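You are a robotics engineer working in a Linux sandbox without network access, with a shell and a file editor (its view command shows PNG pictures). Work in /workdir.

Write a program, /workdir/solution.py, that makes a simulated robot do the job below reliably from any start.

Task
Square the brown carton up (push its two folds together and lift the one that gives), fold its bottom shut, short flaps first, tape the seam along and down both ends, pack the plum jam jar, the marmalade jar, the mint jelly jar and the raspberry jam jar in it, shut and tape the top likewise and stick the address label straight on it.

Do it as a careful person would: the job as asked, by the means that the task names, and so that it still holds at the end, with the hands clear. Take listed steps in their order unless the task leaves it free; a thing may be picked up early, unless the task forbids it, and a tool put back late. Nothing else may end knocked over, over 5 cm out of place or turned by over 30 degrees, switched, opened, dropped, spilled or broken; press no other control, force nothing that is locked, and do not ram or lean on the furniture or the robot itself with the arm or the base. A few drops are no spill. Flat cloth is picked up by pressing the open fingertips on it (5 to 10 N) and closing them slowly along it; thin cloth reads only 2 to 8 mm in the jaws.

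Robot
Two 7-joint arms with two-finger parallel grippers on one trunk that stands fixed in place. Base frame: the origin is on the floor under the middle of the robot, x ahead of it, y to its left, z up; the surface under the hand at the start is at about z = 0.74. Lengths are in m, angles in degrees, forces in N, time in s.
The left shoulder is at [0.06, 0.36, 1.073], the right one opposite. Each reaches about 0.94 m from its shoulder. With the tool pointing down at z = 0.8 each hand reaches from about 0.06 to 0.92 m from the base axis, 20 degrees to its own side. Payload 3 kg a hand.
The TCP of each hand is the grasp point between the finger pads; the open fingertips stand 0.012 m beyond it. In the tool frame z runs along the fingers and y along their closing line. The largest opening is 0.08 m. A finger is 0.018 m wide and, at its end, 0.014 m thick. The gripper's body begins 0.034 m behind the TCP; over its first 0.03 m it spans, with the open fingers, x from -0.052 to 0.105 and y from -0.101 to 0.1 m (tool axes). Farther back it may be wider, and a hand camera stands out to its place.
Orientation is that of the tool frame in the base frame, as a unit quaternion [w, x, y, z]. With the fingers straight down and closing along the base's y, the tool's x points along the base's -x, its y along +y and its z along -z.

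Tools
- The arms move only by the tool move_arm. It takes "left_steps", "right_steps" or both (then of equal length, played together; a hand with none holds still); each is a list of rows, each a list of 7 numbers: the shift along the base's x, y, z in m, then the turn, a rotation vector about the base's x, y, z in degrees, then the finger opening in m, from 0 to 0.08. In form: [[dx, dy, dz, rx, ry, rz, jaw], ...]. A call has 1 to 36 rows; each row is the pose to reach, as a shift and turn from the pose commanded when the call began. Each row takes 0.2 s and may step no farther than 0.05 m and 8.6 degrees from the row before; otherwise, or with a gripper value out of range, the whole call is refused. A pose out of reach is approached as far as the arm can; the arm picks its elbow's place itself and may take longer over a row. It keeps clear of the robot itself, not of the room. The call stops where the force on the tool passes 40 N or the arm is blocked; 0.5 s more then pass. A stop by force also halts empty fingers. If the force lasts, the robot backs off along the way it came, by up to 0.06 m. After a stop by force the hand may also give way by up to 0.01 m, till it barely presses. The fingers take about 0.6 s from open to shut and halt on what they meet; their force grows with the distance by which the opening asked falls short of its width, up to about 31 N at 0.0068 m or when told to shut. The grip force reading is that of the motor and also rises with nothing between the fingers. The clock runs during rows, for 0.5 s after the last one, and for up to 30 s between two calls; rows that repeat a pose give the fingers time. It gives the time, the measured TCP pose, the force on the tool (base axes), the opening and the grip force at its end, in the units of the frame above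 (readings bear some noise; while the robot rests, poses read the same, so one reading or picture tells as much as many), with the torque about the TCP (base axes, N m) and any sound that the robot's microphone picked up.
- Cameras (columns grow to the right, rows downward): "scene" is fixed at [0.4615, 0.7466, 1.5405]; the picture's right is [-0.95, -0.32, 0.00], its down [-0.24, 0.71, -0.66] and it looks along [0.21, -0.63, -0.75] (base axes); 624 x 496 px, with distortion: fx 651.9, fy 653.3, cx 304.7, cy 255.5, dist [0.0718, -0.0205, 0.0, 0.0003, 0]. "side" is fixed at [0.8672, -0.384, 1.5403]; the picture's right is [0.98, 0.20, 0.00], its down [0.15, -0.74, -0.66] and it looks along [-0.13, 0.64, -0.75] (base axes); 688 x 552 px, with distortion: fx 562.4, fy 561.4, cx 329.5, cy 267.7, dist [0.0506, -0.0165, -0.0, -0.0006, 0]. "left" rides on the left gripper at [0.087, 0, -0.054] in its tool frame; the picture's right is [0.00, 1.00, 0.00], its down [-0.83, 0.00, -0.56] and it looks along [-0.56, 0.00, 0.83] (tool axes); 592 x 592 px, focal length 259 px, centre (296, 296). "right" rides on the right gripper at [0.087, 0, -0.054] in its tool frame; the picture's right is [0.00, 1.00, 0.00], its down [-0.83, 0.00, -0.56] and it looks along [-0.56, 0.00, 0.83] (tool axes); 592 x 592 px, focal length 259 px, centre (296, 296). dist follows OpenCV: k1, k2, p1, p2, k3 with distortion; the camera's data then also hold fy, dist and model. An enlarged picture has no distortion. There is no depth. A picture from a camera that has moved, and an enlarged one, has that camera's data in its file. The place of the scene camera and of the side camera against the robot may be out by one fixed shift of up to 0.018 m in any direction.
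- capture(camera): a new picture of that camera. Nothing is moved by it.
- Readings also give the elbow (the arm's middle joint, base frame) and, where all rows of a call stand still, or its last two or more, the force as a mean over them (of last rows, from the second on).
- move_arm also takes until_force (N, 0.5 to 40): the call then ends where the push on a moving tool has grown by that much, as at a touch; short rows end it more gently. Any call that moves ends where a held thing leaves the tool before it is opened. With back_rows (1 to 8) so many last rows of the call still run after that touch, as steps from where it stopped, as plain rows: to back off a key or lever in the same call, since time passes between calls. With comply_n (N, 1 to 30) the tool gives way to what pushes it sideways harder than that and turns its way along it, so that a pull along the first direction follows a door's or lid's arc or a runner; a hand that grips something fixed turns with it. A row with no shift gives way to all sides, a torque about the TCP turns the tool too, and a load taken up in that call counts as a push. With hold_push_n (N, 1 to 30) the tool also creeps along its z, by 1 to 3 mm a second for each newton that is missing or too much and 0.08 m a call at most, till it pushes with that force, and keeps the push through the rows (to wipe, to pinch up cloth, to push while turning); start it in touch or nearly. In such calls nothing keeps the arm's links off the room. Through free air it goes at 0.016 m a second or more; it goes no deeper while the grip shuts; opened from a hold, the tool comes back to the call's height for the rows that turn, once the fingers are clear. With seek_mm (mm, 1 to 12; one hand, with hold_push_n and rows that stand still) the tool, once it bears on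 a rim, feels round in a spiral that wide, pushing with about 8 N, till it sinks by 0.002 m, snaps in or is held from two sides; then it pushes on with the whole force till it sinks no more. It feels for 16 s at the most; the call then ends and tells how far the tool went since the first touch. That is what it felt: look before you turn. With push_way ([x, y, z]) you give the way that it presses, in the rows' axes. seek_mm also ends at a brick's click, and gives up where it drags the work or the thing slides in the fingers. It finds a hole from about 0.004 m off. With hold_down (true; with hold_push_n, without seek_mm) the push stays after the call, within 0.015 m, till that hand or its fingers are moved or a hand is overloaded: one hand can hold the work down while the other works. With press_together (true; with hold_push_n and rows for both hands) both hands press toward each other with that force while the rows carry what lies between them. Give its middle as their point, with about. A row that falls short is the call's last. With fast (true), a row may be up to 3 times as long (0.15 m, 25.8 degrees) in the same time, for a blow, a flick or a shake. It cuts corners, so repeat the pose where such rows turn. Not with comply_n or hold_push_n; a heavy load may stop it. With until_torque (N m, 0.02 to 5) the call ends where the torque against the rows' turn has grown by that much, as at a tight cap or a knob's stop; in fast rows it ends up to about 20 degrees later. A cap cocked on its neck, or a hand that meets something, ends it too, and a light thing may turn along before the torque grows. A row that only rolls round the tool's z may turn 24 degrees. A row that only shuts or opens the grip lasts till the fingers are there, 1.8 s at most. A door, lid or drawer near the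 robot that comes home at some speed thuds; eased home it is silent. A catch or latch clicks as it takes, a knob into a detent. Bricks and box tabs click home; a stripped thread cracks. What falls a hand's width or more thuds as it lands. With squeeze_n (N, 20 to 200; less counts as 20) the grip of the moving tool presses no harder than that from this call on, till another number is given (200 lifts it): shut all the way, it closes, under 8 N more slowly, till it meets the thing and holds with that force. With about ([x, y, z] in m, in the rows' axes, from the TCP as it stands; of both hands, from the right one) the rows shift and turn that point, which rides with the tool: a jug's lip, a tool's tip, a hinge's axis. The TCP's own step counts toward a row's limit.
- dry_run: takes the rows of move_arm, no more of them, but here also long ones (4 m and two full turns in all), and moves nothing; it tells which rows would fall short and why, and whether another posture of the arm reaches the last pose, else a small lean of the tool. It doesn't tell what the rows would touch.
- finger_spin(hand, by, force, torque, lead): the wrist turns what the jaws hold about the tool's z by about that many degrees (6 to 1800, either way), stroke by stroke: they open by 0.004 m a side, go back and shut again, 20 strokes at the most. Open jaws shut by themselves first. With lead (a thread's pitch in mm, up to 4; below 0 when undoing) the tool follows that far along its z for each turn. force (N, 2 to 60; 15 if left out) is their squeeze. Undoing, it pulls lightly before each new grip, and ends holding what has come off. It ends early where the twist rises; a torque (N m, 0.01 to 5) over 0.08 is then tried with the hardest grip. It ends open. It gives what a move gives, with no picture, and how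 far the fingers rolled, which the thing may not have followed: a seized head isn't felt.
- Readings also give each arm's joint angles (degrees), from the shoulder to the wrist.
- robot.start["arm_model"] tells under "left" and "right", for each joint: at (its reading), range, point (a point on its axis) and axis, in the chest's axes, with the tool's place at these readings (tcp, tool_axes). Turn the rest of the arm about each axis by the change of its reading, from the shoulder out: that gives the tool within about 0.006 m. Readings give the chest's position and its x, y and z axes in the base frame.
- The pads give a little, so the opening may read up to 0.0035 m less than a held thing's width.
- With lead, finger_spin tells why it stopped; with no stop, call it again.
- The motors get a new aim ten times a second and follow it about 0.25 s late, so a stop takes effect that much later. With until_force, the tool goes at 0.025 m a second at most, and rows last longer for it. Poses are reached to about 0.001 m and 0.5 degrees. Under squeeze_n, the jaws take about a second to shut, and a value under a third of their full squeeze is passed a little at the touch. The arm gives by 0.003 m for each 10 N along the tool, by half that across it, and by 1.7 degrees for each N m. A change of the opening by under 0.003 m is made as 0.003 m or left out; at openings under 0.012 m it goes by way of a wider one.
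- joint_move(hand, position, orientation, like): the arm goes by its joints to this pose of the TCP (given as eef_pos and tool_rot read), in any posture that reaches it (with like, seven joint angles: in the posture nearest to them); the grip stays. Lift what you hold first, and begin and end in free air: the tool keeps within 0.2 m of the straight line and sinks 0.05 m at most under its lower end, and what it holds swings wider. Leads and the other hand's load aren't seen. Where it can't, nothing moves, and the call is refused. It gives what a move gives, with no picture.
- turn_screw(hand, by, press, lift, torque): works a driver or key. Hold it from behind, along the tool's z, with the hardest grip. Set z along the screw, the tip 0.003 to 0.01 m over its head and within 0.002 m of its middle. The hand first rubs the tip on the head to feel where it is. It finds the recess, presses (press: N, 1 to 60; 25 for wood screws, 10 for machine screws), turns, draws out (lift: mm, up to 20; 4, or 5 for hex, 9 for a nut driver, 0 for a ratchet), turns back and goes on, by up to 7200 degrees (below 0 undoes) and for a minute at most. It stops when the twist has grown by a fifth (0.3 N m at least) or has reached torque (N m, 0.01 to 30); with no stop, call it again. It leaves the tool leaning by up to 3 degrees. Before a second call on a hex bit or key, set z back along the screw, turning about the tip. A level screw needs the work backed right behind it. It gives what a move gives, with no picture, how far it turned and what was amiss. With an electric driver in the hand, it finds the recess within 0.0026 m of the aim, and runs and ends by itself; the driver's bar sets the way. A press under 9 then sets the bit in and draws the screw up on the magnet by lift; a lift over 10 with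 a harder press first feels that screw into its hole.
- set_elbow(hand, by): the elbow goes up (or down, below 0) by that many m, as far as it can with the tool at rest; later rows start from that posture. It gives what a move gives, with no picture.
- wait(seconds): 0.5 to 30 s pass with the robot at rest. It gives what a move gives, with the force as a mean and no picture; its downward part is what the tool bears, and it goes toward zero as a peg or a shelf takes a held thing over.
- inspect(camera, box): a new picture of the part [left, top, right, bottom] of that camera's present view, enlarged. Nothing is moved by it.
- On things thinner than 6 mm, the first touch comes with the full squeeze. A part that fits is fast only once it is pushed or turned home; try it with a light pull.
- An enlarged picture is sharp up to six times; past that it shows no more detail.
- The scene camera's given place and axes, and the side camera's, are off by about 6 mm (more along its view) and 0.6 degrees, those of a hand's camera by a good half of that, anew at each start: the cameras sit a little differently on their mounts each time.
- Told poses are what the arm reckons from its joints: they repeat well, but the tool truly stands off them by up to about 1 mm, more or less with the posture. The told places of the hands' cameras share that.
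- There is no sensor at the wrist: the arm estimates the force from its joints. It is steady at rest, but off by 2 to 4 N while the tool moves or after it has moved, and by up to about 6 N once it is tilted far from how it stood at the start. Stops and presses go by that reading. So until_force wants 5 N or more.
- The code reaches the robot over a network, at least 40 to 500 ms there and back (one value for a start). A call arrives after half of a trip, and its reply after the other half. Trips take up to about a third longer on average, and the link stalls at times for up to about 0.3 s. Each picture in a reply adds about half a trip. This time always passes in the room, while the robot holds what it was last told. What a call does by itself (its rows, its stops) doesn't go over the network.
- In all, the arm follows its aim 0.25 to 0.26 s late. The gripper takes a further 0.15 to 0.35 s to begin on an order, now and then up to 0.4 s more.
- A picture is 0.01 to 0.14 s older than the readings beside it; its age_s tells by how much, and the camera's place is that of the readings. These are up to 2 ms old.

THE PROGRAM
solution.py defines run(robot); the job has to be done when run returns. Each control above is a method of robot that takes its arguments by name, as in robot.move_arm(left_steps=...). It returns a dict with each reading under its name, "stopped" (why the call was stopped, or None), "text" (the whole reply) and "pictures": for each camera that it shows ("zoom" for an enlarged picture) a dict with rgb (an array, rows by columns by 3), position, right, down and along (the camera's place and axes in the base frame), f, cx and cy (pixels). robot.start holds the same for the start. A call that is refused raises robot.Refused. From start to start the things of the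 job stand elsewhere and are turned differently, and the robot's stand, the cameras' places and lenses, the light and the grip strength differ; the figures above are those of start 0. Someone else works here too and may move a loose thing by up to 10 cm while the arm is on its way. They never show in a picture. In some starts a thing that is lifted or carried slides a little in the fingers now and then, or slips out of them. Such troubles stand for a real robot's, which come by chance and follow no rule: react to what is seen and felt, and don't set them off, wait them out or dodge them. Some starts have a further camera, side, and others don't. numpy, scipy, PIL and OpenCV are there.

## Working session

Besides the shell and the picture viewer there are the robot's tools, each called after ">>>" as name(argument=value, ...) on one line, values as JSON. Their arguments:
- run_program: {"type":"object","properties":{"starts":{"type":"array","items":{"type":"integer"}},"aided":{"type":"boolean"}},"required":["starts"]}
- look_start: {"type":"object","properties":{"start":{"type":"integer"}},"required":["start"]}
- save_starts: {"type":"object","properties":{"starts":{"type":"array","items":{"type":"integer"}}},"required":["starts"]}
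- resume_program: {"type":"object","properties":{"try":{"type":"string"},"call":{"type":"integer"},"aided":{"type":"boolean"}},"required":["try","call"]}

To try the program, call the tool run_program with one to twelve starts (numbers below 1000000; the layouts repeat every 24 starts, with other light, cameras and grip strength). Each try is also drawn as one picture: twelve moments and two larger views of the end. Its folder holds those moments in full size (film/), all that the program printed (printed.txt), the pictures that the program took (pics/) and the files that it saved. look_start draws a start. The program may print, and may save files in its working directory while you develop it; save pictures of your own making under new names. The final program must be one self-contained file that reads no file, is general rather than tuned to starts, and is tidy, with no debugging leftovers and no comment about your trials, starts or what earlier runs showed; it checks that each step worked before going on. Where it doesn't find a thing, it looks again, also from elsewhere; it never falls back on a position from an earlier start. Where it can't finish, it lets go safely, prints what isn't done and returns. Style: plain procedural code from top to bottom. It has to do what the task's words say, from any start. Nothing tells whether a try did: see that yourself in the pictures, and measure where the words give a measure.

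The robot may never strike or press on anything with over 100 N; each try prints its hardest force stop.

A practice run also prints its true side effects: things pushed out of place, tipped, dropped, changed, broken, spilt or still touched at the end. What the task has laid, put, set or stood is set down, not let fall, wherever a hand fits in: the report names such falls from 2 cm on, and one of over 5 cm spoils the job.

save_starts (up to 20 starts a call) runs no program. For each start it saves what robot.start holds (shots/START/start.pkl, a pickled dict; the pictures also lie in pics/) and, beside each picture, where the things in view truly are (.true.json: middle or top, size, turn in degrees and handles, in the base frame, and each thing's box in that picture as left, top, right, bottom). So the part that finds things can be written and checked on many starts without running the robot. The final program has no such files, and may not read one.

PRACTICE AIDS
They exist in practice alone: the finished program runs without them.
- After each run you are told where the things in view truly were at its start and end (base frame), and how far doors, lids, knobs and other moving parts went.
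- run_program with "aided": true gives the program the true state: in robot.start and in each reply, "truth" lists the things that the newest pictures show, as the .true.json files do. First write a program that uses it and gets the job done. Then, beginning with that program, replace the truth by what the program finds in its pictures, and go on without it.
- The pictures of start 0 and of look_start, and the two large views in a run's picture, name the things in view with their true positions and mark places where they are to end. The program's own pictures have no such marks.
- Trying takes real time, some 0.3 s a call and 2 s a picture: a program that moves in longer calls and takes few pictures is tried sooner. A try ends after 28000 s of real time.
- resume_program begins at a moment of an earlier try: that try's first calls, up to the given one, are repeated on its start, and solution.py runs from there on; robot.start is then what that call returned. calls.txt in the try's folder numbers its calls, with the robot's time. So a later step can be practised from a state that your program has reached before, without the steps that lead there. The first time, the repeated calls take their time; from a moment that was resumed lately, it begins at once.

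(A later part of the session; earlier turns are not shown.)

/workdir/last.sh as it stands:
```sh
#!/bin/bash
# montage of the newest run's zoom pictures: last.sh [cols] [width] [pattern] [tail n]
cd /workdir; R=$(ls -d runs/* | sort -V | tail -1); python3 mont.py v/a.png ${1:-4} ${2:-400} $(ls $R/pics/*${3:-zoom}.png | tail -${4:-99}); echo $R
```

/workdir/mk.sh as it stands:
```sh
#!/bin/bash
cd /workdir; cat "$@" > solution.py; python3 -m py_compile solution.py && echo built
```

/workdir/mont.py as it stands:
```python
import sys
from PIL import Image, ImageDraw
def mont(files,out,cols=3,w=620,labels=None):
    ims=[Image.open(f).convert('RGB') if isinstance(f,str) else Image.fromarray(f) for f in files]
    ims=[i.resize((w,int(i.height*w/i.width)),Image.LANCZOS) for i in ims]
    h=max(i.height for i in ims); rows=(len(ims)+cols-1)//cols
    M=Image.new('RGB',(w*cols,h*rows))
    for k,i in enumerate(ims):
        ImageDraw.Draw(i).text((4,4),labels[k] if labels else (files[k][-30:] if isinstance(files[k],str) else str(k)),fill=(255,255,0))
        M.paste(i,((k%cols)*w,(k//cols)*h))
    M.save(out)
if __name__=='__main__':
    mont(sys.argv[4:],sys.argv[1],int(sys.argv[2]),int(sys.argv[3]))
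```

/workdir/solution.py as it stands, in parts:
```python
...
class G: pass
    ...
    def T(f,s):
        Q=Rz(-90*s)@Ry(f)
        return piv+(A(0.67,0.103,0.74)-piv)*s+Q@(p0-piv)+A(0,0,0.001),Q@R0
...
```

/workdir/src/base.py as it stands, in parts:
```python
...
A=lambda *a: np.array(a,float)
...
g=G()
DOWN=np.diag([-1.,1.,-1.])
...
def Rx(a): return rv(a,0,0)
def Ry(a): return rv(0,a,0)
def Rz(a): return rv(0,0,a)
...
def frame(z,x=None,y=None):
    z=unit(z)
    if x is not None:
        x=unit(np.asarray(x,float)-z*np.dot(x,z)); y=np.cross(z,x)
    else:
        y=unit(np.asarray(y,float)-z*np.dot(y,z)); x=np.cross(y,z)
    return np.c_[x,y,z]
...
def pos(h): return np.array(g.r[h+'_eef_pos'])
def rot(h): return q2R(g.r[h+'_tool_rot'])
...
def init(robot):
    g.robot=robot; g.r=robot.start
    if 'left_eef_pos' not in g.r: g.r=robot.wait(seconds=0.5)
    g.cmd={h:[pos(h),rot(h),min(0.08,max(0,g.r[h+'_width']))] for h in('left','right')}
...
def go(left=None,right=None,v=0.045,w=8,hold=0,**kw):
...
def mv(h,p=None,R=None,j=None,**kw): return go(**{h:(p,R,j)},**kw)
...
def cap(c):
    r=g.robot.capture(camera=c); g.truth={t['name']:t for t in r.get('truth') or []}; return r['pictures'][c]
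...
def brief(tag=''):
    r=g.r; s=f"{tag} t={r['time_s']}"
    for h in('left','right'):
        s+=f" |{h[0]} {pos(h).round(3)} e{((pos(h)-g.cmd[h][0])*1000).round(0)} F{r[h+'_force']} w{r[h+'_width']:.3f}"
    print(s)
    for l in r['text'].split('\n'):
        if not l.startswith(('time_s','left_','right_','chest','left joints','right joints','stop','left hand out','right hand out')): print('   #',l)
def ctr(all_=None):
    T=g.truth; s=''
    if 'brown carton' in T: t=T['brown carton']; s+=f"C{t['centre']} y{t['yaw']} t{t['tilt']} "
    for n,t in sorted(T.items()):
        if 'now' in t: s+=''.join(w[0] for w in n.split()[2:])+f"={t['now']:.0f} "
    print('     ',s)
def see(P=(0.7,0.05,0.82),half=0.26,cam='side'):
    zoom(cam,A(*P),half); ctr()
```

>>> resume_program(try="runs/014_start17", call=37, aided=true)

```text
start 17: the program ran to its end; ended at 82 s after 29 calls; force stops 0; side effects: none; picture: runs/017_start17/film.png
truly, at the start (base frame, m): brown carton middle [0.74, 0.12, 0.742], turned -90.0 degrees; plum jam jar middle [0.615, 0.32, 0.773], turned -100.0 degrees; brown carton inside top [0.698, 0.12, 0.813], turned -90.0 degrees; marmalade jar middle [0.615, 0.405, 0.773], turned -88.0 degrees; mint jelly jar middle [0.7, 0.32, 0.773], turned -76.0 degrees; raspberry jam jar middle [0.7, 0.405, 0.773], turned -64.0 degrees; address label middle [0.808, 0.37, 0.815], turned -90.0 degrees; brown carton back bottom flap middle [0.656, -0.02, 0.751], turned to 0.0 degrees (shut 90.0, open 0.0); brown carton right bottom flap middle [0.66, -0.05, 0.744], turned to -0.0 degrees (shut 90.0, open 0.0); brown carton back wall middle [0.74, -0.02, 0.751], turned to 178.0 degrees (shut 90.0, open 0.0); brown carton front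 bottom flap middle [0.656, 0.12, 0.742], turned to 0.0 degrees (shut 90.0, open 0.0); brown carton back top flap middle [0.824, -0.02, 0.751], turned to 0.0 degrees (shut 90.0, open 0.0); brown carton left bottom flap middle [0.66, 0.15, 0.748], turned to 0.0 degrees (shut 90.0, open 0.0); brown carton left wall middle [0.74, 0.15, 0.748], turned to 2.0 degrees (shut 90.0, open 0.0); brown carton front top flap middle [0.824, 0.12, 0.742], turned to 0.0 degrees (shut 90.0, open 0.0); brown carton left top flap middle [0.82, 0.15, 0.748], turned to 0.0 degrees (shut 90.0, open 0.0)
truly, at the end (base frame, m): brown carton middle [0.666, 0.126, 0.859], turned -165.0 degrees; plum jam jar middle [0.615, 0.323, 0.773], turned -99.0 degrees; brown carton inside top [0.685, 0.057, 0.901], turned -165.0 degrees; marmalade jar middle [0.615, 0.405, 0.773], turned -88.0 degrees; mint jelly jar middle [0.7, 0.32, 0.773], turned -76.0 degrees; raspberry jam jar middle [0.7, 0.405, 0.773], turned -64.0 degrees; address label middle [0.808, 0.37, 0.815], turned -90.0 degrees; brown carton right bottom flap middle [0.568, 0.027, 0.939], turned to -0.2 degrees (shut 90.0, open 0.0); brown carton back bottom flap middle [0.668, -0.018, 0.943], turned to 0.0 degrees (shut 90.0, open 0.0); brown carton front bottom flap middle [0.666, 0.125, 0.943], turned to 0.8 degrees (shut 90.0, open 0.0); brown carton right wall middle [0.569, 0.027, 0.859], turned to 74.8 degrees (shut 90.0, open 0.0); brown carton back wall middle [0.668, -0.018, 0.859], turned to 105.2 degrees (shut 90.0, open 0.0); brown carton left bottom flap middle [0.765, 0.08, 0.939], turned to -0.0 degrees (shut 90.0, open 0.0); brown carton right top flap middle [0.569, 0.027, 0.779], turned to -0.0 degrees (shut 90.0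, open 0.0); brown carton left wall middle [0.765, 0.08, 0.859], turned to 74.8 degrees (shut 90.0, open 0.0); brown carton back top flap middle [0.668, -0.018, 0.775], turned to 0.0 degrees (shut 90.0, open 0.0)
truly, parts that move: brown carton back bottom flap turns from 90 (shut) to 0 (open) degrees: 0 at the start, 0 to 0 on the way, 0 at the end; brown carton right bottom flap turns from 90 (shut) to 0 (open) degrees: -0 at the start, -0.5 to 3.6 on the way, -0.2 at the end; brown carton back wall turns from 90 (shut) to 0 (open) degrees: 178 at the start, 48.2 to 178 on the way, 105.2 at the end; brown carton front bottom flap turns from 90 (shut) to 0 (open) degrees: 0 at the start, 0 to 0.8 on the way, 0.8 at the end; brown carton back top flap turns from 90 (shut) to 0 (open) degrees: 0 at the start, 0 to 0 on the way, 0 at the end; brown carton left bottom flap turns from 90 (shut) to 0 (open) degrees: 0 at the start, 0 to 0 on the way, -0 at the end; brown carton left wall turns from 90 (shut) to 0 (open) degrees: 2 at the start, 2 to 131.8 on the way, 74.8 at the end; brown carton front top flap turns from 90 (shut) to 0 (open) degrees: 0 at the start, 0 to 1.2 on the way, 1.1 at the end
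      C[0.622, 0.049, 0.742] y-91.0 t0 bbf=0 btf=0 bw=151 fbf=0 lbf=-0 ltf=0 lw=29 rtf=-0 rw=29 
      C[0.622, 0.049, 0.742] y-91.0 t0 bbf=0 btf=0 bw=151 fbf=0 lbf=-0 rbf=-0 rtf=-0 rw=29 
      C[0.622, 0.049, 0.742] y-91.0 t0 bbf=0 btf=0 bw=151 fbf=0 lbf=-0 lw=29 rbf=-0 rtf=-0 rw=29 
      C[0.622, 0.049, 0.742] y-91.0 t0 bbf=0 btf=0 bw=151 fbf=0 lbf=-0 lw=29 rbf=-0 rtf=-0 rw=29 
 t=55.8 |l [0.5  0.4  1.05] e[ 0.  0. -0.] F[0.7, 0.2, -0.1] w0.040 |r [ 0.528 -0.107  0.774] e[ 1. -0.  0.] F[1.4, -1.1, -1.1] w0.022
      C[0.622, 0.049, 0.742] y-91.0 t0 bbf=0 btf=0 bw=151 fbf=0 lbf=-0 lw=29 rbf=-0 rtf=-0 rw=29 
 t=57.8 |l [0.5  0.4  1.05] e[ 0.  0. -0.] F[0.7, 0.3, -0.1] w0.040 |r [ 0.527 -0.107  0.773] e[ 0. -0.  0.] F[1.7, -1.1, -1.1] w0.003
 t=63.8 |l [0.5  0.4  1.05] e[ 0.  0. -0.] F[0.3, -0.2, -0.1] w0.040 |r [ 0.527 -0.006  0.792] e[0. 0. 0.] F[1.2, -1.9, -1.1] w0.003
      C[0.622, 0.051, 0.743] y-90.0 t1 bbf=0 btf=0 bw=48 fbf=1 ftf=0 lbf=-0 lw=132 rbf=-0 rtf=-0 rw=132 
 t=66.5 |l [0.5  0.4  1.05] e[ 0.  0. -0.] F[0.0, 0.0, 0.5] w0.040 |r [ 0.527 -0.051  0.808] e[ 0. -0. -0.] F[1.8, -0.1, -1.1] w0.003
      C[0.621, 0.05, 0.742] y-90.0 t0 bbf=0 btf=0 bw=90 fbf=1 ftf=0 lbf=-0 rbf=0 rtf=-0 rw=90 
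 t=70.3 |l [0.5  0.4  1.05] e[ 0.  0. -0.] F[0.0, 0.1, 0.1] w0.040 |r [0.541 0.039 0.906] e[ 0. -1.  0.] F[-0.5, 0.7, -1.3] w0.003
      C[0.625, 0.112, 0.801] y-113.0 t30 bbf=0 btf=0 bw=92 fbf=1 ftf=1 lbf=-0 rbf=2 rtf=-0 rw=88 
 t=74.0 |l [0.5  0.4  1.05] e[-0.  0. -0.] F[0.0, 0.0, 0.0] w0.040 |r [0.578 0.086 0.959] e[ 0. -0.  0.] F[-1.7, -0.8, 0.4] w0.003
      C[0.66, 0.154, 0.844] y-145.0 t59 bbf=0 btf=0 bw=98 fbf=1 ftf=1 lbf=-0 rbf=4 rtf=-0 rw=82 
 t=76.8 |l [0.5  0.4  1.05] e[ 0.  0. -0.] F[-0.2, 0.1, -0.6] w0.040 |r [0.569 0.073 0.962] e[1. 0. 1.] F[-0.2, 1.0, -0.2] w0.003
      C[0.669, 0.147, 0.858] y-165.0 t79 bbf=0 btf=0 bw=105 fbf=1 lbf=-0 lw=75 rbf=2 rtf=-0 rw=75 
 t=78.5 |l [0.5  0.4  1.05] e[ 0.  0. -0.] F[0.2, -0.2, -1.0] w0.040 |r [0.568 0.035 0.953] e[0. 0. 0.] F[-0.1, 0.6, -0.8] w0.003
      C[0.667, 0.126, 0.859] y-165.0 t90 bbf=0 btf=0 bw=106 fbf=1 ftf=1 lbf=-0 rbf=-0 rtf=-0 rw=74 
      C[0.666, 0.126, 0.859] y-165.0 t90 bbf=0 btf=0 bw=105 fbf=1 ftf=1 lbf=-0 rbf=-0 rtf=-0 rw=75 
      C[0.666, 0.126, 0.859] y-165.0 t90 bbf=0 btf=0 bw=105 fbf=1 lbf=-0 lw=75 rbf=-0 rtf=-0 rw=75
```

```bash
cd /workdir && R=$(./last.sh 4 400); cat $R/printed.txt | cut -c1-200 | head -12
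```

```text
      C[0.622, 0.049, 0.742] y-91.0 t0 bbf=0 btf=0 bw=151 fbf=0 lbf=-0 ltf=0 lw=29 rtf=-0 rw=29 
      C[0.622, 0.049, 0.742] y-91.0 t0 bbf=0 btf=0 bw=151 fbf=0 lbf=-0 rbf=-0 rtf=-0 rw=29 
      C[0.622, 0.049, 0.742] y-91.0 t0 bbf=0 btf=0 bw=151 fbf=0 lbf=-0 lw=29 rbf=-0 rtf=-0 rw=29 
      C[0.622, 0.049, 0.742] y-91.0 t0 bbf=0 btf=0 bw=151 fbf=0 lbf=-0 lw=29 rbf=-0 rtf=-0 rw=29 
 t=55.8 |l [0.5  0.4  1.05] e[ 0.  0. -0.] F[0.7, 0.2, -0.1] w0.040 |r [ 0.528 -0.107  0.774] e[ 1. -0.  0.] F[1.4, -1.1, -1.1] w0.022
      C[0.622, 0.049, 0.742] y-91.0 t0 bbf=0 btf=0 bw=151 fbf=0 lbf=-0 lw=29 rbf=-0 rtf=-0 rw=29 
 t=57.8 |l [0.5  0.4  1.05] e[ 0.  0. -0.] F[0.7, 0.3, -0.1] w0.040 |r [ 0.527 -0.107  0.773] e[ 0. -0.  0.] F[1.7, -1.1, -1.1] w0.003
 t=63.8 |l [0.5  0.4  1.05] e[ 0.  0. -0.] F[0.3, -0.2, -0.1] w0.040 |r [ 0.527 -0.006  0.792] e[0. 0. 0.] F[1.2, -1.9, -1.1] w0.003
      C[0.622, 0.051, 0.743] y-90.0 t1 bbf=0 btf=0 bw=48 fbf=1 ftf=0 lbf=-0 lw=132 rbf=-0 rtf=-0 rw=132 
 t=66.5 |l [0.5  0.4  1.05] e[ 0.  0. -0.] F[0.0, 0.0, 0.5] w0.040 |r [ 0.527 -0.051  0.808] e[ 0. -0. -0.] F[1.8, -0.1, -1.1] w0.003
      C[0.621, 0.05, 0.742] y-90.0 t0 bbf=0 btf=0 bw=90 fbf=1 ftf=0 lbf=-0 rbf=0 rtf=-0 rw=90 
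 t=70.3 |l [0.5  0.4  1.05] e[ 0.  0. -0.] F[0.0, 0.1, 0.1] w0.040 |r [0.541 0.039 0.906] e[ 0. -1.  0.] F[-0.5, 0.7, -1.3] w0.003
```

View /workdir/v/a.png

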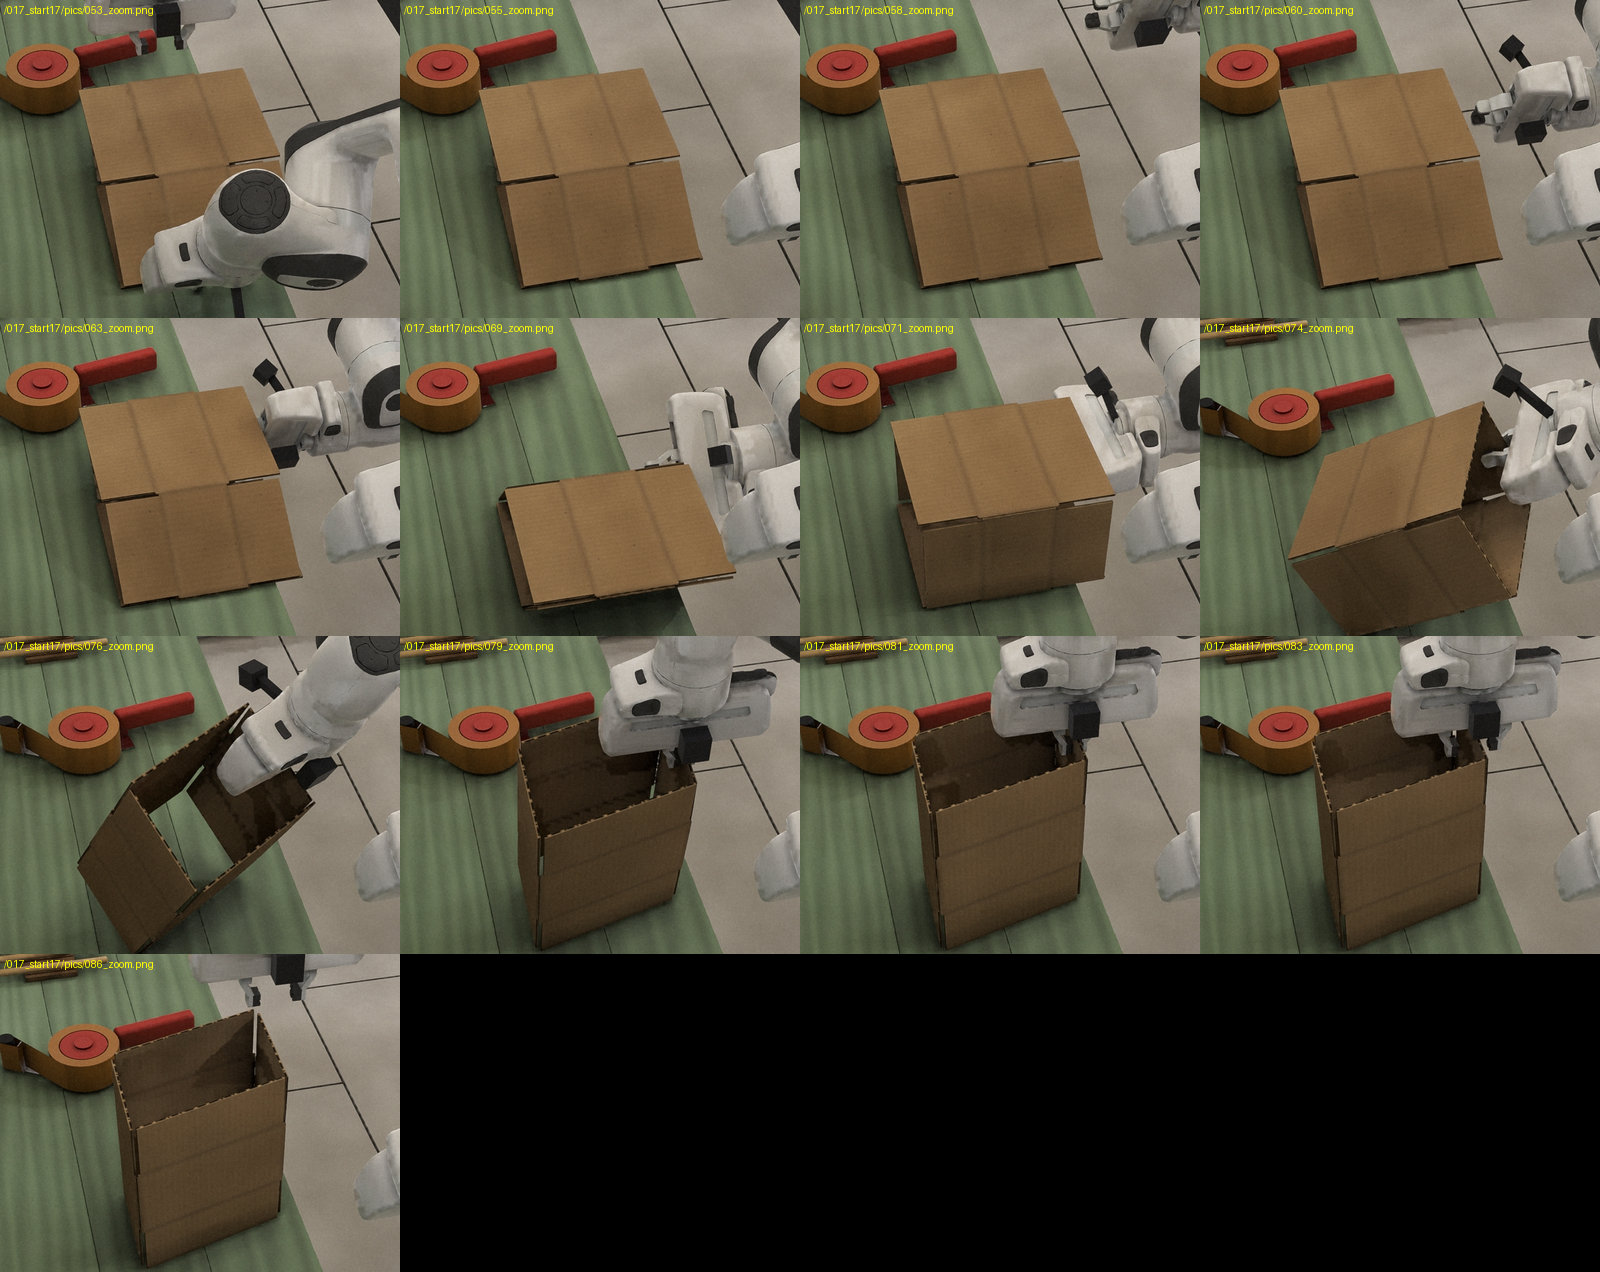

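```bash
cd /workdir && tail -12 runs/017_start17/calls.txt
cat > src/e1.py <<'E'
def run(robot):
    init(robot); g.cmd['right'][2]=0
    p,R=pos('right'),rot('right')
    for a in (-20,-10,0,10,20,0):
        go(right=(p,Rz(a)@R),w=4,hold=2); cap('side'); print(a,end=''); ctr()
    for dy in (-0.02,-0.04,-0.06):
        go(right=(p+A(0,dy,0),R),v=0.01,hold=2); cap('side'); print(dy,end=''); ctr()
    mv('right',j=0.04,hold=3); cap('side'); ctr()
    robot.wait(seconds=10); cap('side'); ctr()
E
./mk.sh src/base.py src/e1.py
```

```text
55 70.3 s move_arm
56 70.4 s inspect
57 74.0 s move_arm
58 74.1 s inspect
59 76.8 s move_arm
60 76.9 s inspect
61 78.5 s move_arm
62 78.6 s inspect
63 80.7 s move_arm
64 80.8 s inspect
65 82.0 s move_arm
66 82.1 s inspect
built
```

>>> resume_program(try="runs/017_start17", call=62, aided=true)

```text
start 17: the program ran to its end; ended at 107 s after 22 calls; force stops 0; side effects: none; picture: runs/018_start17/film.png
truly, at the start (base frame, m): brown carton middle [0.74, 0.12, 0.742], turned -90.0 degrees; plum jam jar middle [0.615, 0.32, 0.773], turned -100.0 degrees; brown carton inside top [0.698, 0.12, 0.813], turned -90.0 degrees; marmalade jar middle [0.615, 0.405, 0.773], turned -88.0 degrees; mint jelly jar middle [0.7, 0.32, 0.773], turned -76.0 degrees; raspberry jam jar middle [0.7, 0.405, 0.773], turned -64.0 degrees; address label middle [0.808, 0.37, 0.815], turned -90.0 degrees; brown carton back bottom flap middle [0.656, -0.02, 0.751], turned to 0.0 degrees (shut 90.0, open 0.0); brown carton right bottom flap middle [0.66, -0.05, 0.744], turned to -0.0 degrees (shut 90.0, open 0.0); brown carton back wall middle [0.74, -0.02, 0.751], turned to 178.0 degrees (shut 90.0, open 0.0); brown carton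 front bottom flap middle [0.656, 0.12, 0.742], turned to 0.0 degrees (shut 90.0, open 0.0); brown carton back top flap middle [0.824, -0.02, 0.751], turned to 0.0 degrees (shut 90.0, open 0.0); brown carton left bottom flap middle [0.66, 0.15, 0.748], turned to 0.0 degrees (shut 90.0, open 0.0); brown carton left wall middle [0.74, 0.15, 0.748], turned to 2.0 degrees (shut 90.0, open 0.0); brown carton front top flap middle [0.824, 0.12, 0.742], turned to 0.0 degrees (shut 90.0, open 0.0); brown carton left top flap middle [0.82, 0.15, 0.748], turned to 0.0 degrees (shut 90.0, open 0.0)
truly, at the end (base frame, m): brown carton middle [0.663, 0.076, 0.859], turned -160.0 degrees; plum jam jar middle [0.615, 0.323, 0.773], turned -99.0 degrees; brown carton inside top [0.688, 0.009, 0.901], turned -160.0 degrees; marmalade jar middle [0.615, 0.405, 0.773], turned -88.0 degrees; mint jelly jar middle [0.7, 0.32, 0.773], turned -76.0 degrees; raspberry jam jar middle [0.7, 0.405, 0.773], turned -64.0 degrees; address label middle [0.808, 0.37, 0.815], turned -90.0 degrees; brown carton right bottom flap middle [0.568, -0.03, 0.939], turned to -0.3 degrees (shut 90.0, open 0.0); brown carton right wall middle [0.568, -0.031, 0.859], turned to 69.7 degrees (shut 90.0, open 0.0); brown carton back bottom flap middle [0.665, -0.068, 0.943], turned to 0.0 degrees (shut 90.0, open 0.0); brown carton front bottom flap middle [0.664, 0.075, 0.943], turned to 0.8 degrees (shut 90.0, open 0.0); brown carton back wall middle [0.665, -0.068, 0.859], turned to 110.3 degrees (shut 90.0, open 0.0); brown carton right top flap middle [0.568, -0.03, 0.779], turned to -0.0 degrees (shut 90.0, open 0.0); brown carton left bottom flap middle [0.76, 0.039, 0.939], turned to -0.0 degrees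 (shut 90.0, open 0.0); brown carton back top flap middle [0.665, -0.068, 0.775], turned to 0.0 degrees (shut 90.0, open 0.0); brown carton left wall middle [0.76, 0.039, 0.859], turned to 69.7 degrees (shut 90.0, open 0.0)
truly, parts that move: brown carton back bottom flap turns from 90 (shut) to 0 (open) degrees: 0 at the start, 0 to 0 on the way, 0 at the end; brown carton right bottom flap turns from 90 (shut) to 0 (open) degrees: -0 at the start, -0.5 to 3.6 on the way, -0.3 at the end; brown carton back wall turns from 90 (shut) to 0 (open) degrees: 178 at the start, 48.2 to 178 on the way, 110.3 at the end; brown carton front bottom flap turns from 90 (shut) to 0 (open) degrees: 0 at the start, 0 to 0.8 on the way, 0.8 at the end; brown carton back top flap turns from 90 (shut) to 0 (open) degrees: 0 at the start, 0 to 0 on the way, 0 at the end; brown carton left bottom flap turns from 90 (shut) to 0 (open) degrees: 0 at the start, 0 to 0 on the way, -0 at the end; brown carton left wall turns from 90 (shut) to 0 (open) degrees: 2 at the start, 2 to 131.8 on the way, 69.7 at the end; brown carton front top flap turns from 90 (shut) to 0 (open) degrees: 0 at the start, 0 to 1.2 on the way, 0.8 at the end
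-20      C[0.692, 0.095, 0.859] y179.0 t90 bbf=0 btf=0 bw=109 fbf=1 lbf=-0 lw=71 rbf=0 rtf=-0 rw=71 
-10      C[0.681, 0.108, 0.86] y-175.0 t90 bbf=0 btf=0 bw=106 fbf=1 ftf=1 lbf=-0 rbf=0 rtf=-0 rw=74 
0      C[0.667, 0.125, 0.859] y-166.0 t90 bbf=0 btf=0 bw=104 fbf=1 ftf=1 lbf=-0 lw=76 rbf=0 rtf=-0 rw=76 
10      C[0.651, 0.139, 0.86] y-157.0 t90 bbf=0 btf=0 bw=104 fbf=1 ftf=1 lbf=-0 lw=76 rbf=-0 rtf=-0 rw=76 
20      C[0.632, 0.151, 0.859] y-147.0 t90 bbf=0 btf=0 bw=103 fbf=1 ftf=1 lbf=-0 rbf=-0 rtf=-0 rw=77 
0      C[0.664, 0.134, 0.859] y-161.0 t90 bbf=0 btf=0 bw=109 fbf=1 ftf=1 lbf=-0 lw=71 rbf=-0 rtf=-0 rw=71 
-0.02      C[0.664, 0.114, 0.859] y-160.0 t90 bbf=0 btf=0 bw=110 fbf=1 ftf=1 lbf=-0 lw=70 rbf=-0 rtf=-0 rw=70 
-0.04      C[0.663, 0.095, 0.86] y-160.0 t90 bbf=0 btf=0 bw=110 fbf=1 lbf=-0 lw=70 rbf=-0 rtf=-0 rw=70 
-0.06      C[0.664, 0.076, 0.86] y-160.0 t90 bbf=0 btf=0 bw=110 fbf=1 lbf=-0 lw=70 rbf=-0 rtf=-0 rw=70 
      C[0.663, 0.076, 0.859] y-160.0 t90 bbf=0 btf=0 bw=110 fbf=1 lbf=-0 lw=70 rbf=-0 rtf=-0 rw=70 
      C[0.663, 0.076, 0.859] y-160.0 t90 bbf=0 btf=0 bw=110 fbf=1 lbf=-0 lw=70 rbf=-0 rtf=-0 rw=70
```

```bash
cd /workdir && sed -n 44,54p runs/017_start17/calls.txt; cat > src/e1.py <<'E'
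def run(robot):
    init(robot); g.cmd['right'][2]=0
    x=0.621; yh=-0.049; zh=0.743
    def W(th,r=0.065,xx=0.527):
        t=np.radians(th); w=A(0,-np.cos(t),np.sin(t)); n=A(0,np.sin(t),np.cos(t))
        return A(xx,yh,zh)+r*w-0.0015*n,frame(A(1,0,0),x=w)
    def ang():
        cap('side'); T=g.truth; return [T[n]['now'] for n in T if 'right wall' in n or 'left wall' in n][:1],T['brown carton']['tilt']
    def arc(a,b,**k): go(right=[W(t) for t in np.linspace(a,b,int(abs(b-a)/5)+2)[1:]],**k)
    def rest(a):
        arc(a,80); mv('right',j=0.05,hold=4); r=ang(); robot.wait(seconds=5); print('   rest',r,ang()); mv('right',j=0,hold=3)
    rest(132)
    for top,t in((132,0),(132,15),(134.5,0),(134.5,30),(139,0)):
        arc(80,top,hold=2)
        if t: robot.wait(seconds=t)
        print(top,t,ang(),end=''); rest(top)
E
./mk.sh src/base.py src/e1.py
```

```text
44 54.1 s move_arm
45 54.2 s inspect
46 54.3 s capture
47 55.8 s move_arm
48 55.9 s inspect
49 56.0 s capture
50 57.8 s move_arm
51 63.8 s move_arm
52 63.9 s inspect
53 66.5 s move_arm
54 66.6 s inspect
built
```

>>> resume_program(try="runs/017_start17", call=51, aided=true)

```text
start 17: the program ran to its end; ended at 205 s after 48 calls; force stops 0; side effects: jp carton right bottom is still touched; picture: runs/019_start17/film.png
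truly, at the start (base frame, m): brown carton middle [0.74, 0.12, 0.742], turned -90.0 degrees; plum jam jar middle [0.615, 0.32, 0.773], turned -100.0 degrees; brown carton inside top [0.698, 0.12, 0.813], turned -90.0 degrees; marmalade jar middle [0.615, 0.405, 0.773], turned -88.0 degrees; mint jelly jar middle [0.7, 0.32, 0.773], turned -76.0 degrees; raspberry jam jar middle [0.7, 0.405, 0.773], turned -64.0 degrees; address label middle [0.808, 0.37, 0.815], turned -90.0 degrees; brown carton back bottom flap middle [0.656, -0.02, 0.751], turned to 0.0 degrees (shut 90.0, open 0.0); brown carton right bottom flap middle [0.66, -0.05, 0.744], turned to -0.0 degrees (shut 90.0, open 0.0); brown carton back wall middle [0.74, -0.02, 0.751], turned to 178.0 degrees (shut 90.0, open 0.0); brown carton front bottom flap middle [0.656, 0.12, 0.742], turned to 0.0 degrees (shut 90.0, open 0.0); brown carton back top flap middle [0.824, -0.02, 0.751], turned to 0.0 degrees (shut 90.0, open 0.0); brown carton left bottom flap middle [0.66, 0.15, 0.748], turned to 0.0 degrees (shut 90.0, open 0.0); brown carton left wall middle [0.74, 0.15, 0.748], turned to 2.0 degrees (shut 90.0, open 0.0); brown carton front top flap middle [0.824, 0.12, 0.742], turned to 0.0 degrees (shut 90.0, open 0.0); brown carton left top flap middle [0.82, 0.15, 0.748], turned to 0.0 degrees (shut 90.0, open 0.0)
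truly, at the end (base frame, m): brown carton middle [0.622, 0.05, 0.742], turned -90.0 degrees; plum jam jar middle [0.615, 0.323, 0.773], turned -99.0 degrees; brown carton inside top [0.58, 0.05, 0.814], turned -90.0 degrees; marmalade jar middle [0.615, 0.405, 0.773], turned -88.0 degrees; mint jelly jar middle [0.7, 0.32, 0.773], turned -76.0 degrees; raspberry jam jar middle [0.7, 0.405, 0.773], turned -64.0 degrees; address label middle [0.808, 0.37, 0.815], turned -90.0 degrees; brown carton right bottom flap middle [0.542, -0.064, 0.812], turned to 0.0 degrees (shut 90.0, open 0.0); brown carton right wall middle [0.622, -0.064, 0.812], turned to 79.7 degrees (shut 90.0, open 0.0); brown carton back bottom flap middle [0.538, 0.026, 0.883], turned to 0.0 degrees (shut 90.0, open 0.0); brown carton front bottom flap middle [0.538, 0.051, 0.742], turned to 0.6 degrees (shut 90.0, open 0.0); brown carton back wall middle [0.622, 0.026, 0.883], turned to 100.3 degrees (shut 90.0, open 0.0); brown carton right top flap middle [0.702, -0.064, 0.812], turned to -0.0 degrees (shut 90.0, open 0.0); brown carton left bottom flap middle [0.542, 0.14, 0.813], turned to -0.0 degrees (shut 90.0, open 0.0); brown carton back top flap middle [0.706, 0.025, 0.883], turned to 0.0 degrees (shut 90.0, open 0.0); brown carton front top flap middle [0.706, 0.05, 0.742], turned to 0.1 degrees (shut 90.0, open 0.0)
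truly, parts that move: brown carton back bottom flap turns from 90 (shut) to 0 (open) degrees: 0 at the start, 0 to 0 on the way, 0 at the end; brown carton right bottom flap turns from 90 (shut) to 0 (open) degrees: -0 at the start, -0.5 to 1.8 on the way, 0 at the end; brown carton back wall turns from 90 (shut) to 0 (open) degrees: 178 at the start, 45 to 178 on the way, 100.3 at the end; brown carton front bottom flap turns from 90 (shut) to 0 (open) degrees: 0 at the start, 0 to 1 on the way, 0.6 at the end; brown carton back top flap turns from 90 (shut) to 0 (open) degrees: 0 at the start, 0 to 0 on the way, 0 at the end; brown carton left bottom flap turns from 90 (shut) to 0 (open) degrees: 0 at the start, 0 to 0 on the way, -0 at the end; brown carton left wall turns from 90 (shut) to 0 (open) degrees: 2 at the start, 2 to 135 on the way, 135 at the end; brown carton front top flap turns from 90 (shut) to 0 (open) degrees: 0 at the start, 0 to 0.1 on the way, 0.1 at the end
   rest ([76.0], 0) ([76.0], 0)
132 0 ([131.6], 1)   rest ([79.4], 0) ([79.4], 0)
132 15 ([131.5], 0)   rest ([79.5], 0) ([79.5], 0)
134.5 0 ([134.3], 0)   rest ([79.6], 0) ([79.6], 0)
134.5 30 ([134.2], 0)   rest ([79.6], 0) ([79.6], 0)
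139 0 ([135.0], 0)   rest ([79.7], 0) ([79.7], 0)
```

```bash
cd /workdir && python3 - <<'E'
s=open('src/e1.py').read()
s=s.replace("arc(a,80); mv('right',j=0.05,hold=4); r=ang(); robot.wait(seconds=5); print('   rest',r,ang()); mv('right',j=0,hold=3)","arc(a,100); mv('right',j=0.07,hold=4); print('   rest',ang()); mv('right',j=0,hold=3)")
s=s.replace("arc(80,top,hold=2)","arc(100,top,hold=2)").replace("((132,0),(132,15),(134.5,0),(134.5,30),(139,0))","((132,0),(132,0),(132,10),(132,30),(134.5,0),(134.5,10),(134.5,30),(134.5,0))")
open('src/e1.py','w').write(s)
E
./mk.sh src/base.py src/e1.py
```

```text
built
```

>>> resume_program(try="runs/017_start17", call=51, aided=true)

```text
start 17: the program ran to its end; ended at 227 s after 56 calls; force stops 0; side effects: jp carton right bottom is still touched; picture: runs/020_start17/film.png
truly, at the start (base frame, m): brown carton middle [0.74, 0.12, 0.742], turned -90.0 degrees; plum jam jar middle [0.615, 0.32, 0.773], turned -100.0 degrees; brown carton inside top [0.698, 0.12, 0.813], turned -90.0 degrees; marmalade jar middle [0.615, 0.405, 0.773], turned -88.0 degrees; mint jelly jar middle [0.7, 0.32, 0.773], turned -76.0 degrees; raspberry jam jar middle [0.7, 0.405, 0.773], turned -64.0 degrees; address label middle [0.808, 0.37, 0.815], turned -90.0 degrees; brown carton back bottom flap middle [0.656, -0.02, 0.751], turned to 0.0 degrees (shut 90.0, open 0.0); brown carton right bottom flap middle [0.66, -0.05, 0.744], turned to -0.0 degrees (shut 90.0, open 0.0); brown carton back wall middle [0.74, -0.02, 0.751], turned to 178.0 degrees (shut 90.0, open 0.0); brown carton front bottom flap middle [0.656, 0.12, 0.742], turned to 0.0 degrees (shut 90.0, open 0.0); brown carton back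 top flap middle [0.824, -0.02, 0.751], turned to 0.0 degrees (shut 90.0, open 0.0); brown carton left bottom flap middle [0.66, 0.15, 0.748], turned to 0.0 degrees (shut 90.0, open 0.0); brown carton left wall middle [0.74, 0.15, 0.748], turned to 2.0 degrees (shut 90.0, open 0.0); brown carton front top flap middle [0.824, 0.12, 0.742], turned to 0.0 degrees (shut 90.0, open 0.0); brown carton left top flap middle [0.82, 0.15, 0.748], turned to 0.0 degrees (shut 90.0, open 0.0)
truly, at the end (base frame, m): brown carton middle [0.617, 0.05, 0.742], turned -91.0 degrees; plum jam jar middle [0.615, 0.323, 0.773], turned -99.0 degrees; brown carton inside top [0.575, 0.051, 0.814], turned -91.0 degrees; marmalade jar middle [0.615, 0.405, 0.773], turned -88.0 degrees; mint jelly jar middle [0.7, 0.32, 0.773], turned -76.0 degrees; raspberry jam jar middle [0.7, 0.405, 0.773], turned -64.0 degrees; address label middle [0.808, 0.37, 0.815], turned -90.0 degrees; brown carton right bottom flap middle [0.536, -0.039, 0.814], turned to -1.0 degrees (shut 90.0, open 0.0); brown carton right wall middle [0.616, -0.039, 0.814], turned to 99.6 degrees (shut 90.0, open 0.0); brown carton front bottom flap middle [0.533, 0.052, 0.743], turned to 1.1 degrees (shut 90.0, open 0.0); brown carton back bottom flap middle [0.533, 0.076, 0.884], turned to 0.0 degrees (shut 90.0, open 0.0); brown carton back wall middle [0.617, 0.075, 0.884], turned to 80.4 degrees (shut 90.0, open 0.0); brown carton right top flap middle [0.696, -0.04, 0.814], turned to -0.0 degrees (shut 90.0, open 0.0); brown carton front top flap middle [0.701, 0.049, 0.742], turned to 0.3 degrees (shut 90.0, open 0.0); brown carton left bottom flap middle [0.539, 0.165, 0.812], turned to -0.0 degrees (shut 90.0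, open 0.0); brown carton back top flap middle [0.701, 0.073, 0.884], turned to 0.0 degrees (shut 90.0, open 0.0)
truly, parts that move: brown carton back bottom flap turns from 90 (shut) to 0 (open) degrees: 0 at the start, 0 to 0 on the way, 0 at the end; brown carton right bottom flap turns from 90 (shut) to 0 (open) degrees: -0 at the start, -1.5 to 0.6 on the way, -1 at the end; brown carton back wall turns from 90 (shut) to 0 (open) degrees: 178 at the start, 45.8 to 178 on the way, 80.4 at the end; brown carton front bottom flap turns from 90 (shut) to 0 (open) degrees: 0 at the start, 0 to 1.5 on the way, 1.1 at the end; brown carton back top flap turns from 90 (shut) to 0 (open) degrees: 0 at the start, 0 to 0 on the way, 0 at the end; brown carton left bottom flap turns from 90 (shut) to 0 (open) degrees: 0 at the start, 0 to 0 on the way, -0 at the end; brown carton left wall turns from 90 (shut) to 0 (open) degrees: 2 at the start, 2 to 134.2 on the way, 134.2 at the end; brown carton front top flap turns from 90 (shut) to 0 (open) degrees: 0 at the start, 0 to 0.3 on the way, 0.3 at the end
   rest ([75.9], 0)
132 0 ([131.5], 1)   rest ([80.1], 0)
132 0 ([131.4], 1)   rest ([82.6], 0)
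132 10 ([131.4], 1)   rest ([87.0], 0)
132 30 ([131.6], 1)   rest ([87.5], 0)
134.5 0 ([134.0], 1)   rest ([88.8], 0)
134.5 10 ([134.2], 0)   rest ([90.9], 0)
134.5 30 ([134.0], 0)   rest ([90.9], 0)
134.5 0 ([134.2], 0)   rest ([90.9], 0)
```

```bash
cd /workdir
cat >> src/base.py <<'E'
def T_(n): return g.truth.get('brown carton '+n)
def look(*cams):
    T={}
    for c in cams or ('side',): cap(c); T.update(g.truth)
    g.truth=T
def standing():
    """centre, yaw of the standing carton from the truth of the front wall"""
    t=g.truth['brown carton']; i=g.truth.get('brown carton inside')
    y=np.radians(t['yaw']); f=A(*t['centre'])
    n=A(-np.sin(y),np.cos(y),0)
    if i is not None and np.dot(A(*i['top'])-f,n)<0: n=-n
    c=f+0.0715*n; yaw=(t['yaw']+90)%180-90
    return c,yaw
E
cat > src/e1.py <<'E'
def run(robot):
    init(robot); g.cmd['right'][2]=0
    x=0.621; yh=-0.049; zh=0.743
    def W(th,r=0.065,xx=0.527):
        t=np.radians(th); w=A(0,-np.cos(t),np.sin(t)); n=A(0,np.sin(t),np.cos(t))
        return A(xx,yh,zh)+r*w-0.0015*n,frame(A(1,0,0),x=w)
    go(right=W(134)); robot.wait(seconds=15)
    go(right=[W(a) for a in range(130,89,-5)],hold=1)
    p0,R0=W(90); piv=A(0.739,0.051,0.74)
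    def T(f,s):
        Q=Rz(-90*s)@Ry(f)
        return piv+(A(0.67,0.103,0.74)-piv)*s+Q@(p0-piv)+A(0,0,0.001),Q@R0
    go(right=[T(f,np.clip((f-10)/70,0,1)) for f in np.arange(3,91,3)],hold=1)
    mv('right',j=0.03,hold=3); mv('right',pos('right')+A(0,0,0.06)); look(); ctr()
    c,yaw=standing(); print(c,yaw)
    o=A(c[0],c[1],c[2]+0.048); Q=Rz(yaw)
    def hand(s,phi,r=0.055,tilt=20,up=0):
        R=Q@Rx(-s*tilt)@Rz(-s*90)@DOWN; a=np.radians(phi)
        tip=o+Q@A(0,s*(0.0685+r*np.sin(a)),r*np.cos(a)+up)
        return tip-R@A(0.009,0,0.012),R,0.06
    def both(*a,**k): return dict(left=hand(1,*a,**k),right=hand(-1,*a,**k))
    go(**both(-20,up=0.07)); go(**both(-20)); brief(); see((0.67,0.03,0.92))
    cur=-20
    for top in (45,90,120):
        go(left=[hand(1,a) for a in range(cur,top+1,5)],right=[hand(-1,a) for a in range(cur,top+1,5)]); robot.wait(seconds=10); brief(top); see((0.67,0.03,0.92))
        go(left=[hand(1,a) for a in range(top,-21,-10)],right=[hand(-1,a) for a in range(top,-21,-10)],hold=2); look(); ctr()
    go(left=(A(0.55,0.3,1.1),),right=(A(0.55,-0.25,1.1),)); see((0.67,0.03,0.92))
E
./mk.sh src/base.py src/e1.py
```

```text
built
```

>>> resume_program(try="runs/017_start17", call=51, aided=true)

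```text
start 17: the program ran to its end; ended at 157 s after 28 calls; force stops 0; side effects: none; picture: runs/021_start17/film.png
truly, at the start (base frame, m): brown carton middle [0.74, 0.12, 0.742], turned -90.0 degrees; plum jam jar middle [0.615, 0.32, 0.773], turned -100.0 degrees; brown carton inside top [0.698, 0.12, 0.813], turned -90.0 degrees; marmalade jar middle [0.615, 0.405, 0.773], turned -88.0 degrees; mint jelly jar middle [0.7, 0.32, 0.773], turned -76.0 degrees; raspberry jam jar middle [0.7, 0.405, 0.773], turned -64.0 degrees; address label middle [0.808, 0.37, 0.815], turned -90.0 degrees; brown carton back bottom flap middle [0.656, -0.02, 0.751], turned to 0.0 degrees (shut 90.0, open 0.0); brown carton right bottom flap middle [0.66, -0.05, 0.744], turned to -0.0 degrees (shut 90.0, open 0.0); brown carton back wall middle [0.74, -0.02, 0.751], turned to 178.0 degrees (shut 90.0, open 0.0); brown carton front bottom flap middle [0.656, 0.12, 0.742], turned to 0.0 degrees (shut 90.0, open 0.0); brown carton back top flap middle [0.824, -0.02, 0.751], turned to 0.0 degrees (shut 90.0, open 0.0); brown carton left bottom flap middle [0.66, 0.15, 0.748], turned to 0.0 degrees (shut 90.0, open 0.0); brown carton left wall middle [0.74, 0.15, 0.748], turned to 2.0 degrees (shut 90.0, open 0.0); brown carton front top flap middle [0.824, 0.12, 0.742], turned to 0.0 degrees (shut 90.0, open 0.0); brown carton left top flap middle [0.82, 0.15, 0.748], turned to 0.0 degrees (shut 90.0, open 0.0)
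truly, at the end (base frame, m): brown carton middle [0.67, 0.114, 0.859], turned -172.0 degrees; plum jam jar middle [0.615, 0.323, 0.773], turned -99.0 degrees; brown carton inside top [0.68, 0.043, 0.901], turned -172.0 degrees; marmalade jar middle [0.615, 0.405, 0.773], turned -88.0 degrees; mint jelly jar middle [0.7, 0.32, 0.773], turned -76.0 degrees; raspberry jam jar middle [0.7, 0.405, 0.773], turned -64.0 degrees; address label middle [0.808, 0.37, 0.815], turned -90.0 degrees; brown carton front bottom flap middle [0.665, 0.148, 0.916], turned to -75.7 degrees (shut 90.0, open 0.0); brown carton back bottom flap middle [0.674, -0.064, 0.916], turned to -74.9 degrees (shut 90.0, open 0.0); brown carton right bottom flap middle [0.568, 0.029, 0.939], turned to -0.3 degrees (shut 90.0, open 0.0); brown carton back wall middle [0.669, -0.029, 0.859], turned to 98.4 degrees (shut 90.0, open 0.0); brown carton right wall middle [0.568, 0.029, 0.859], turned to 81.6 degrees (shut 90.0, open 0.0); brown carton left bottom flap middle [0.77, 0.056, 0.939], turned to -0.0 degrees (shut 90.0, open 0.0); brown carton front top flap middle [0.67, 0.113, 0.775], turned to 1.3 degrees (shut 90.0, open 0.0); red tape gun middle [0.744, -0.286, 0.769], turned 10.0 degrees; brown carton left wall middle [0.77, 0.056, 0.859], turned to 81.6 degrees (shut 90.0, open 0.0)
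truly, parts that move: brown carton back bottom flap turns from 90 (shut) to 0 (open) degrees: 0 at the start, -125.1 to 0 on the way, -74.9 at the end; brown carton right bottom flap turns from 90 (shut) to 0 (open) degrees: -0 at the start, -0.7 to -0 on the way, -0.3 at the end; brown carton back wall turns from 90 (shut) to 0 (open) degrees: 178 at the start, 46.2 to 178 on the way, 98.4 at the end; brown carton front bottom flap turns from 90 (shut) to 0 (open) degrees: 0 at the start, -126.4 to 0.8 on the way, -75.7 at the end; brown carton back top flap turns from 90 (shut) to 0 (open) degrees: 0 at the start, 0 to 0.2 on the way, 0.2 at the end; brown carton left bottom flap turns from 90 (shut) to 0 (open) degrees: 0 at the start, 0 to 0 on the way, -0 at the end; brown carton left wall turns from 90 (shut) to 0 (open) degrees: 2 at the start, 2 to 133.8 on the way, 81.6 at the end; brown carton front top flap turns from 90 (shut) to 0 (open) degrees: 0 at the start, 0 to 1.3 on the way, 1.3 at the end
      C[0.67, 0.114, 0.859] y-172.0 t90 bbf=0 btf=0 bw=98 fbf=1 lbf=-0 lw=82 rbf=-0 rtf=-0 rw=82 
[0.68   0.0432 0.859 ] 8.0
 t=97.4 |l [0.674 0.088 0.973] e[ 0.  0. -0.] F[0.1, 0.8, -0.8] w0.060 |r [ 0.687 -0.002  0.973] e[ 1. -0.  0.] F[-1.6, 0.6, 0.0] w0.060
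      C[0.67, 0.114, 0.859] y-172.0 t90 bbf=0 btf=0 bw=98 fbf=1 ftf=1 lbf=-0 lw=82 rbf=-0 rw=82 
45 t=101.0 |l [0.666 0.144 0.962] e[ 0. -1.  2.] F[0.8, -4.9, 5.1] w0.060 |r [ 0.694 -0.057  0.963] e[0. 2. 3.] F[-1.2, 5.2, 2.7] w0.060
      C[0.67, 0.114, 0.859] y-172.0 t90 bbf=-42 btf=0 bw=98 fbf=-43 ftf=1 lbf=-0 lw=82 rbf=-0 rw=82 
      C[0.67, 0.114, 0.859] y-172.0 t90 bbf=-22 btf=0 bw=98 fbf=-23 ftf=1 lbf=-0 lw=82 rbf=-0 rw=82 
90 t=119.4 |l [0.663 0.162 0.923] e[-0.  0.  2.] F[0.8, 0.1, 4.7] w0.060 |r [ 0.697 -0.076  0.924] e[ 1. -1.  3.] F[-1.5, 0.9, 3.6] w0.060
      C[0.67, 0.114, 0.859] y-172.0 t90 bbf=-90 btf=-0 bw=98 fbf=-91 ftf=1 lbf=-0 lw=82 rbf=-0 rw=82 
      C[0.67, 0.114, 0.859] y-172.0 t90 bbf=-53 btf=-0 bw=98 fbf=-53 ftf=1 lbf=-0 lw=82 rbf=-0 rw=82 
120 t=140.1 |l [0.665 0.155 0.897] e[0. 1. 3.] F[0.1, 1.2, 7.7] w0.060 |r [ 0.696 -0.069  0.897] e[ 0. -2.  3.] F[-0.8, -0.9, 5.4] w0.060
      C[0.67, 0.114, 0.859] y-172.0 t90 bbf=-125 btf=0 bw=98 fbf=-126 ftf=1 lbf=-0 lw=82 rbf=-0 rw=82 
      C[0.67, 0.114, 0.859] y-172.0 t90 bbf=-75 btf=0 bw=98 fbf=-76 ftf=1 lbf=-0 lw=82 rbf=-0 rw=82 
      C[0.67, 0.114, 0.859] y-172.0 t90 bbf=-75 bw=98 fbf=-76 ftf=1 lbf=-0 lw=82 rbf=-0 rw=82
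```

```bash
cd /workdir && ./last.sh 3 400
```

```text
runs/021_start17
```

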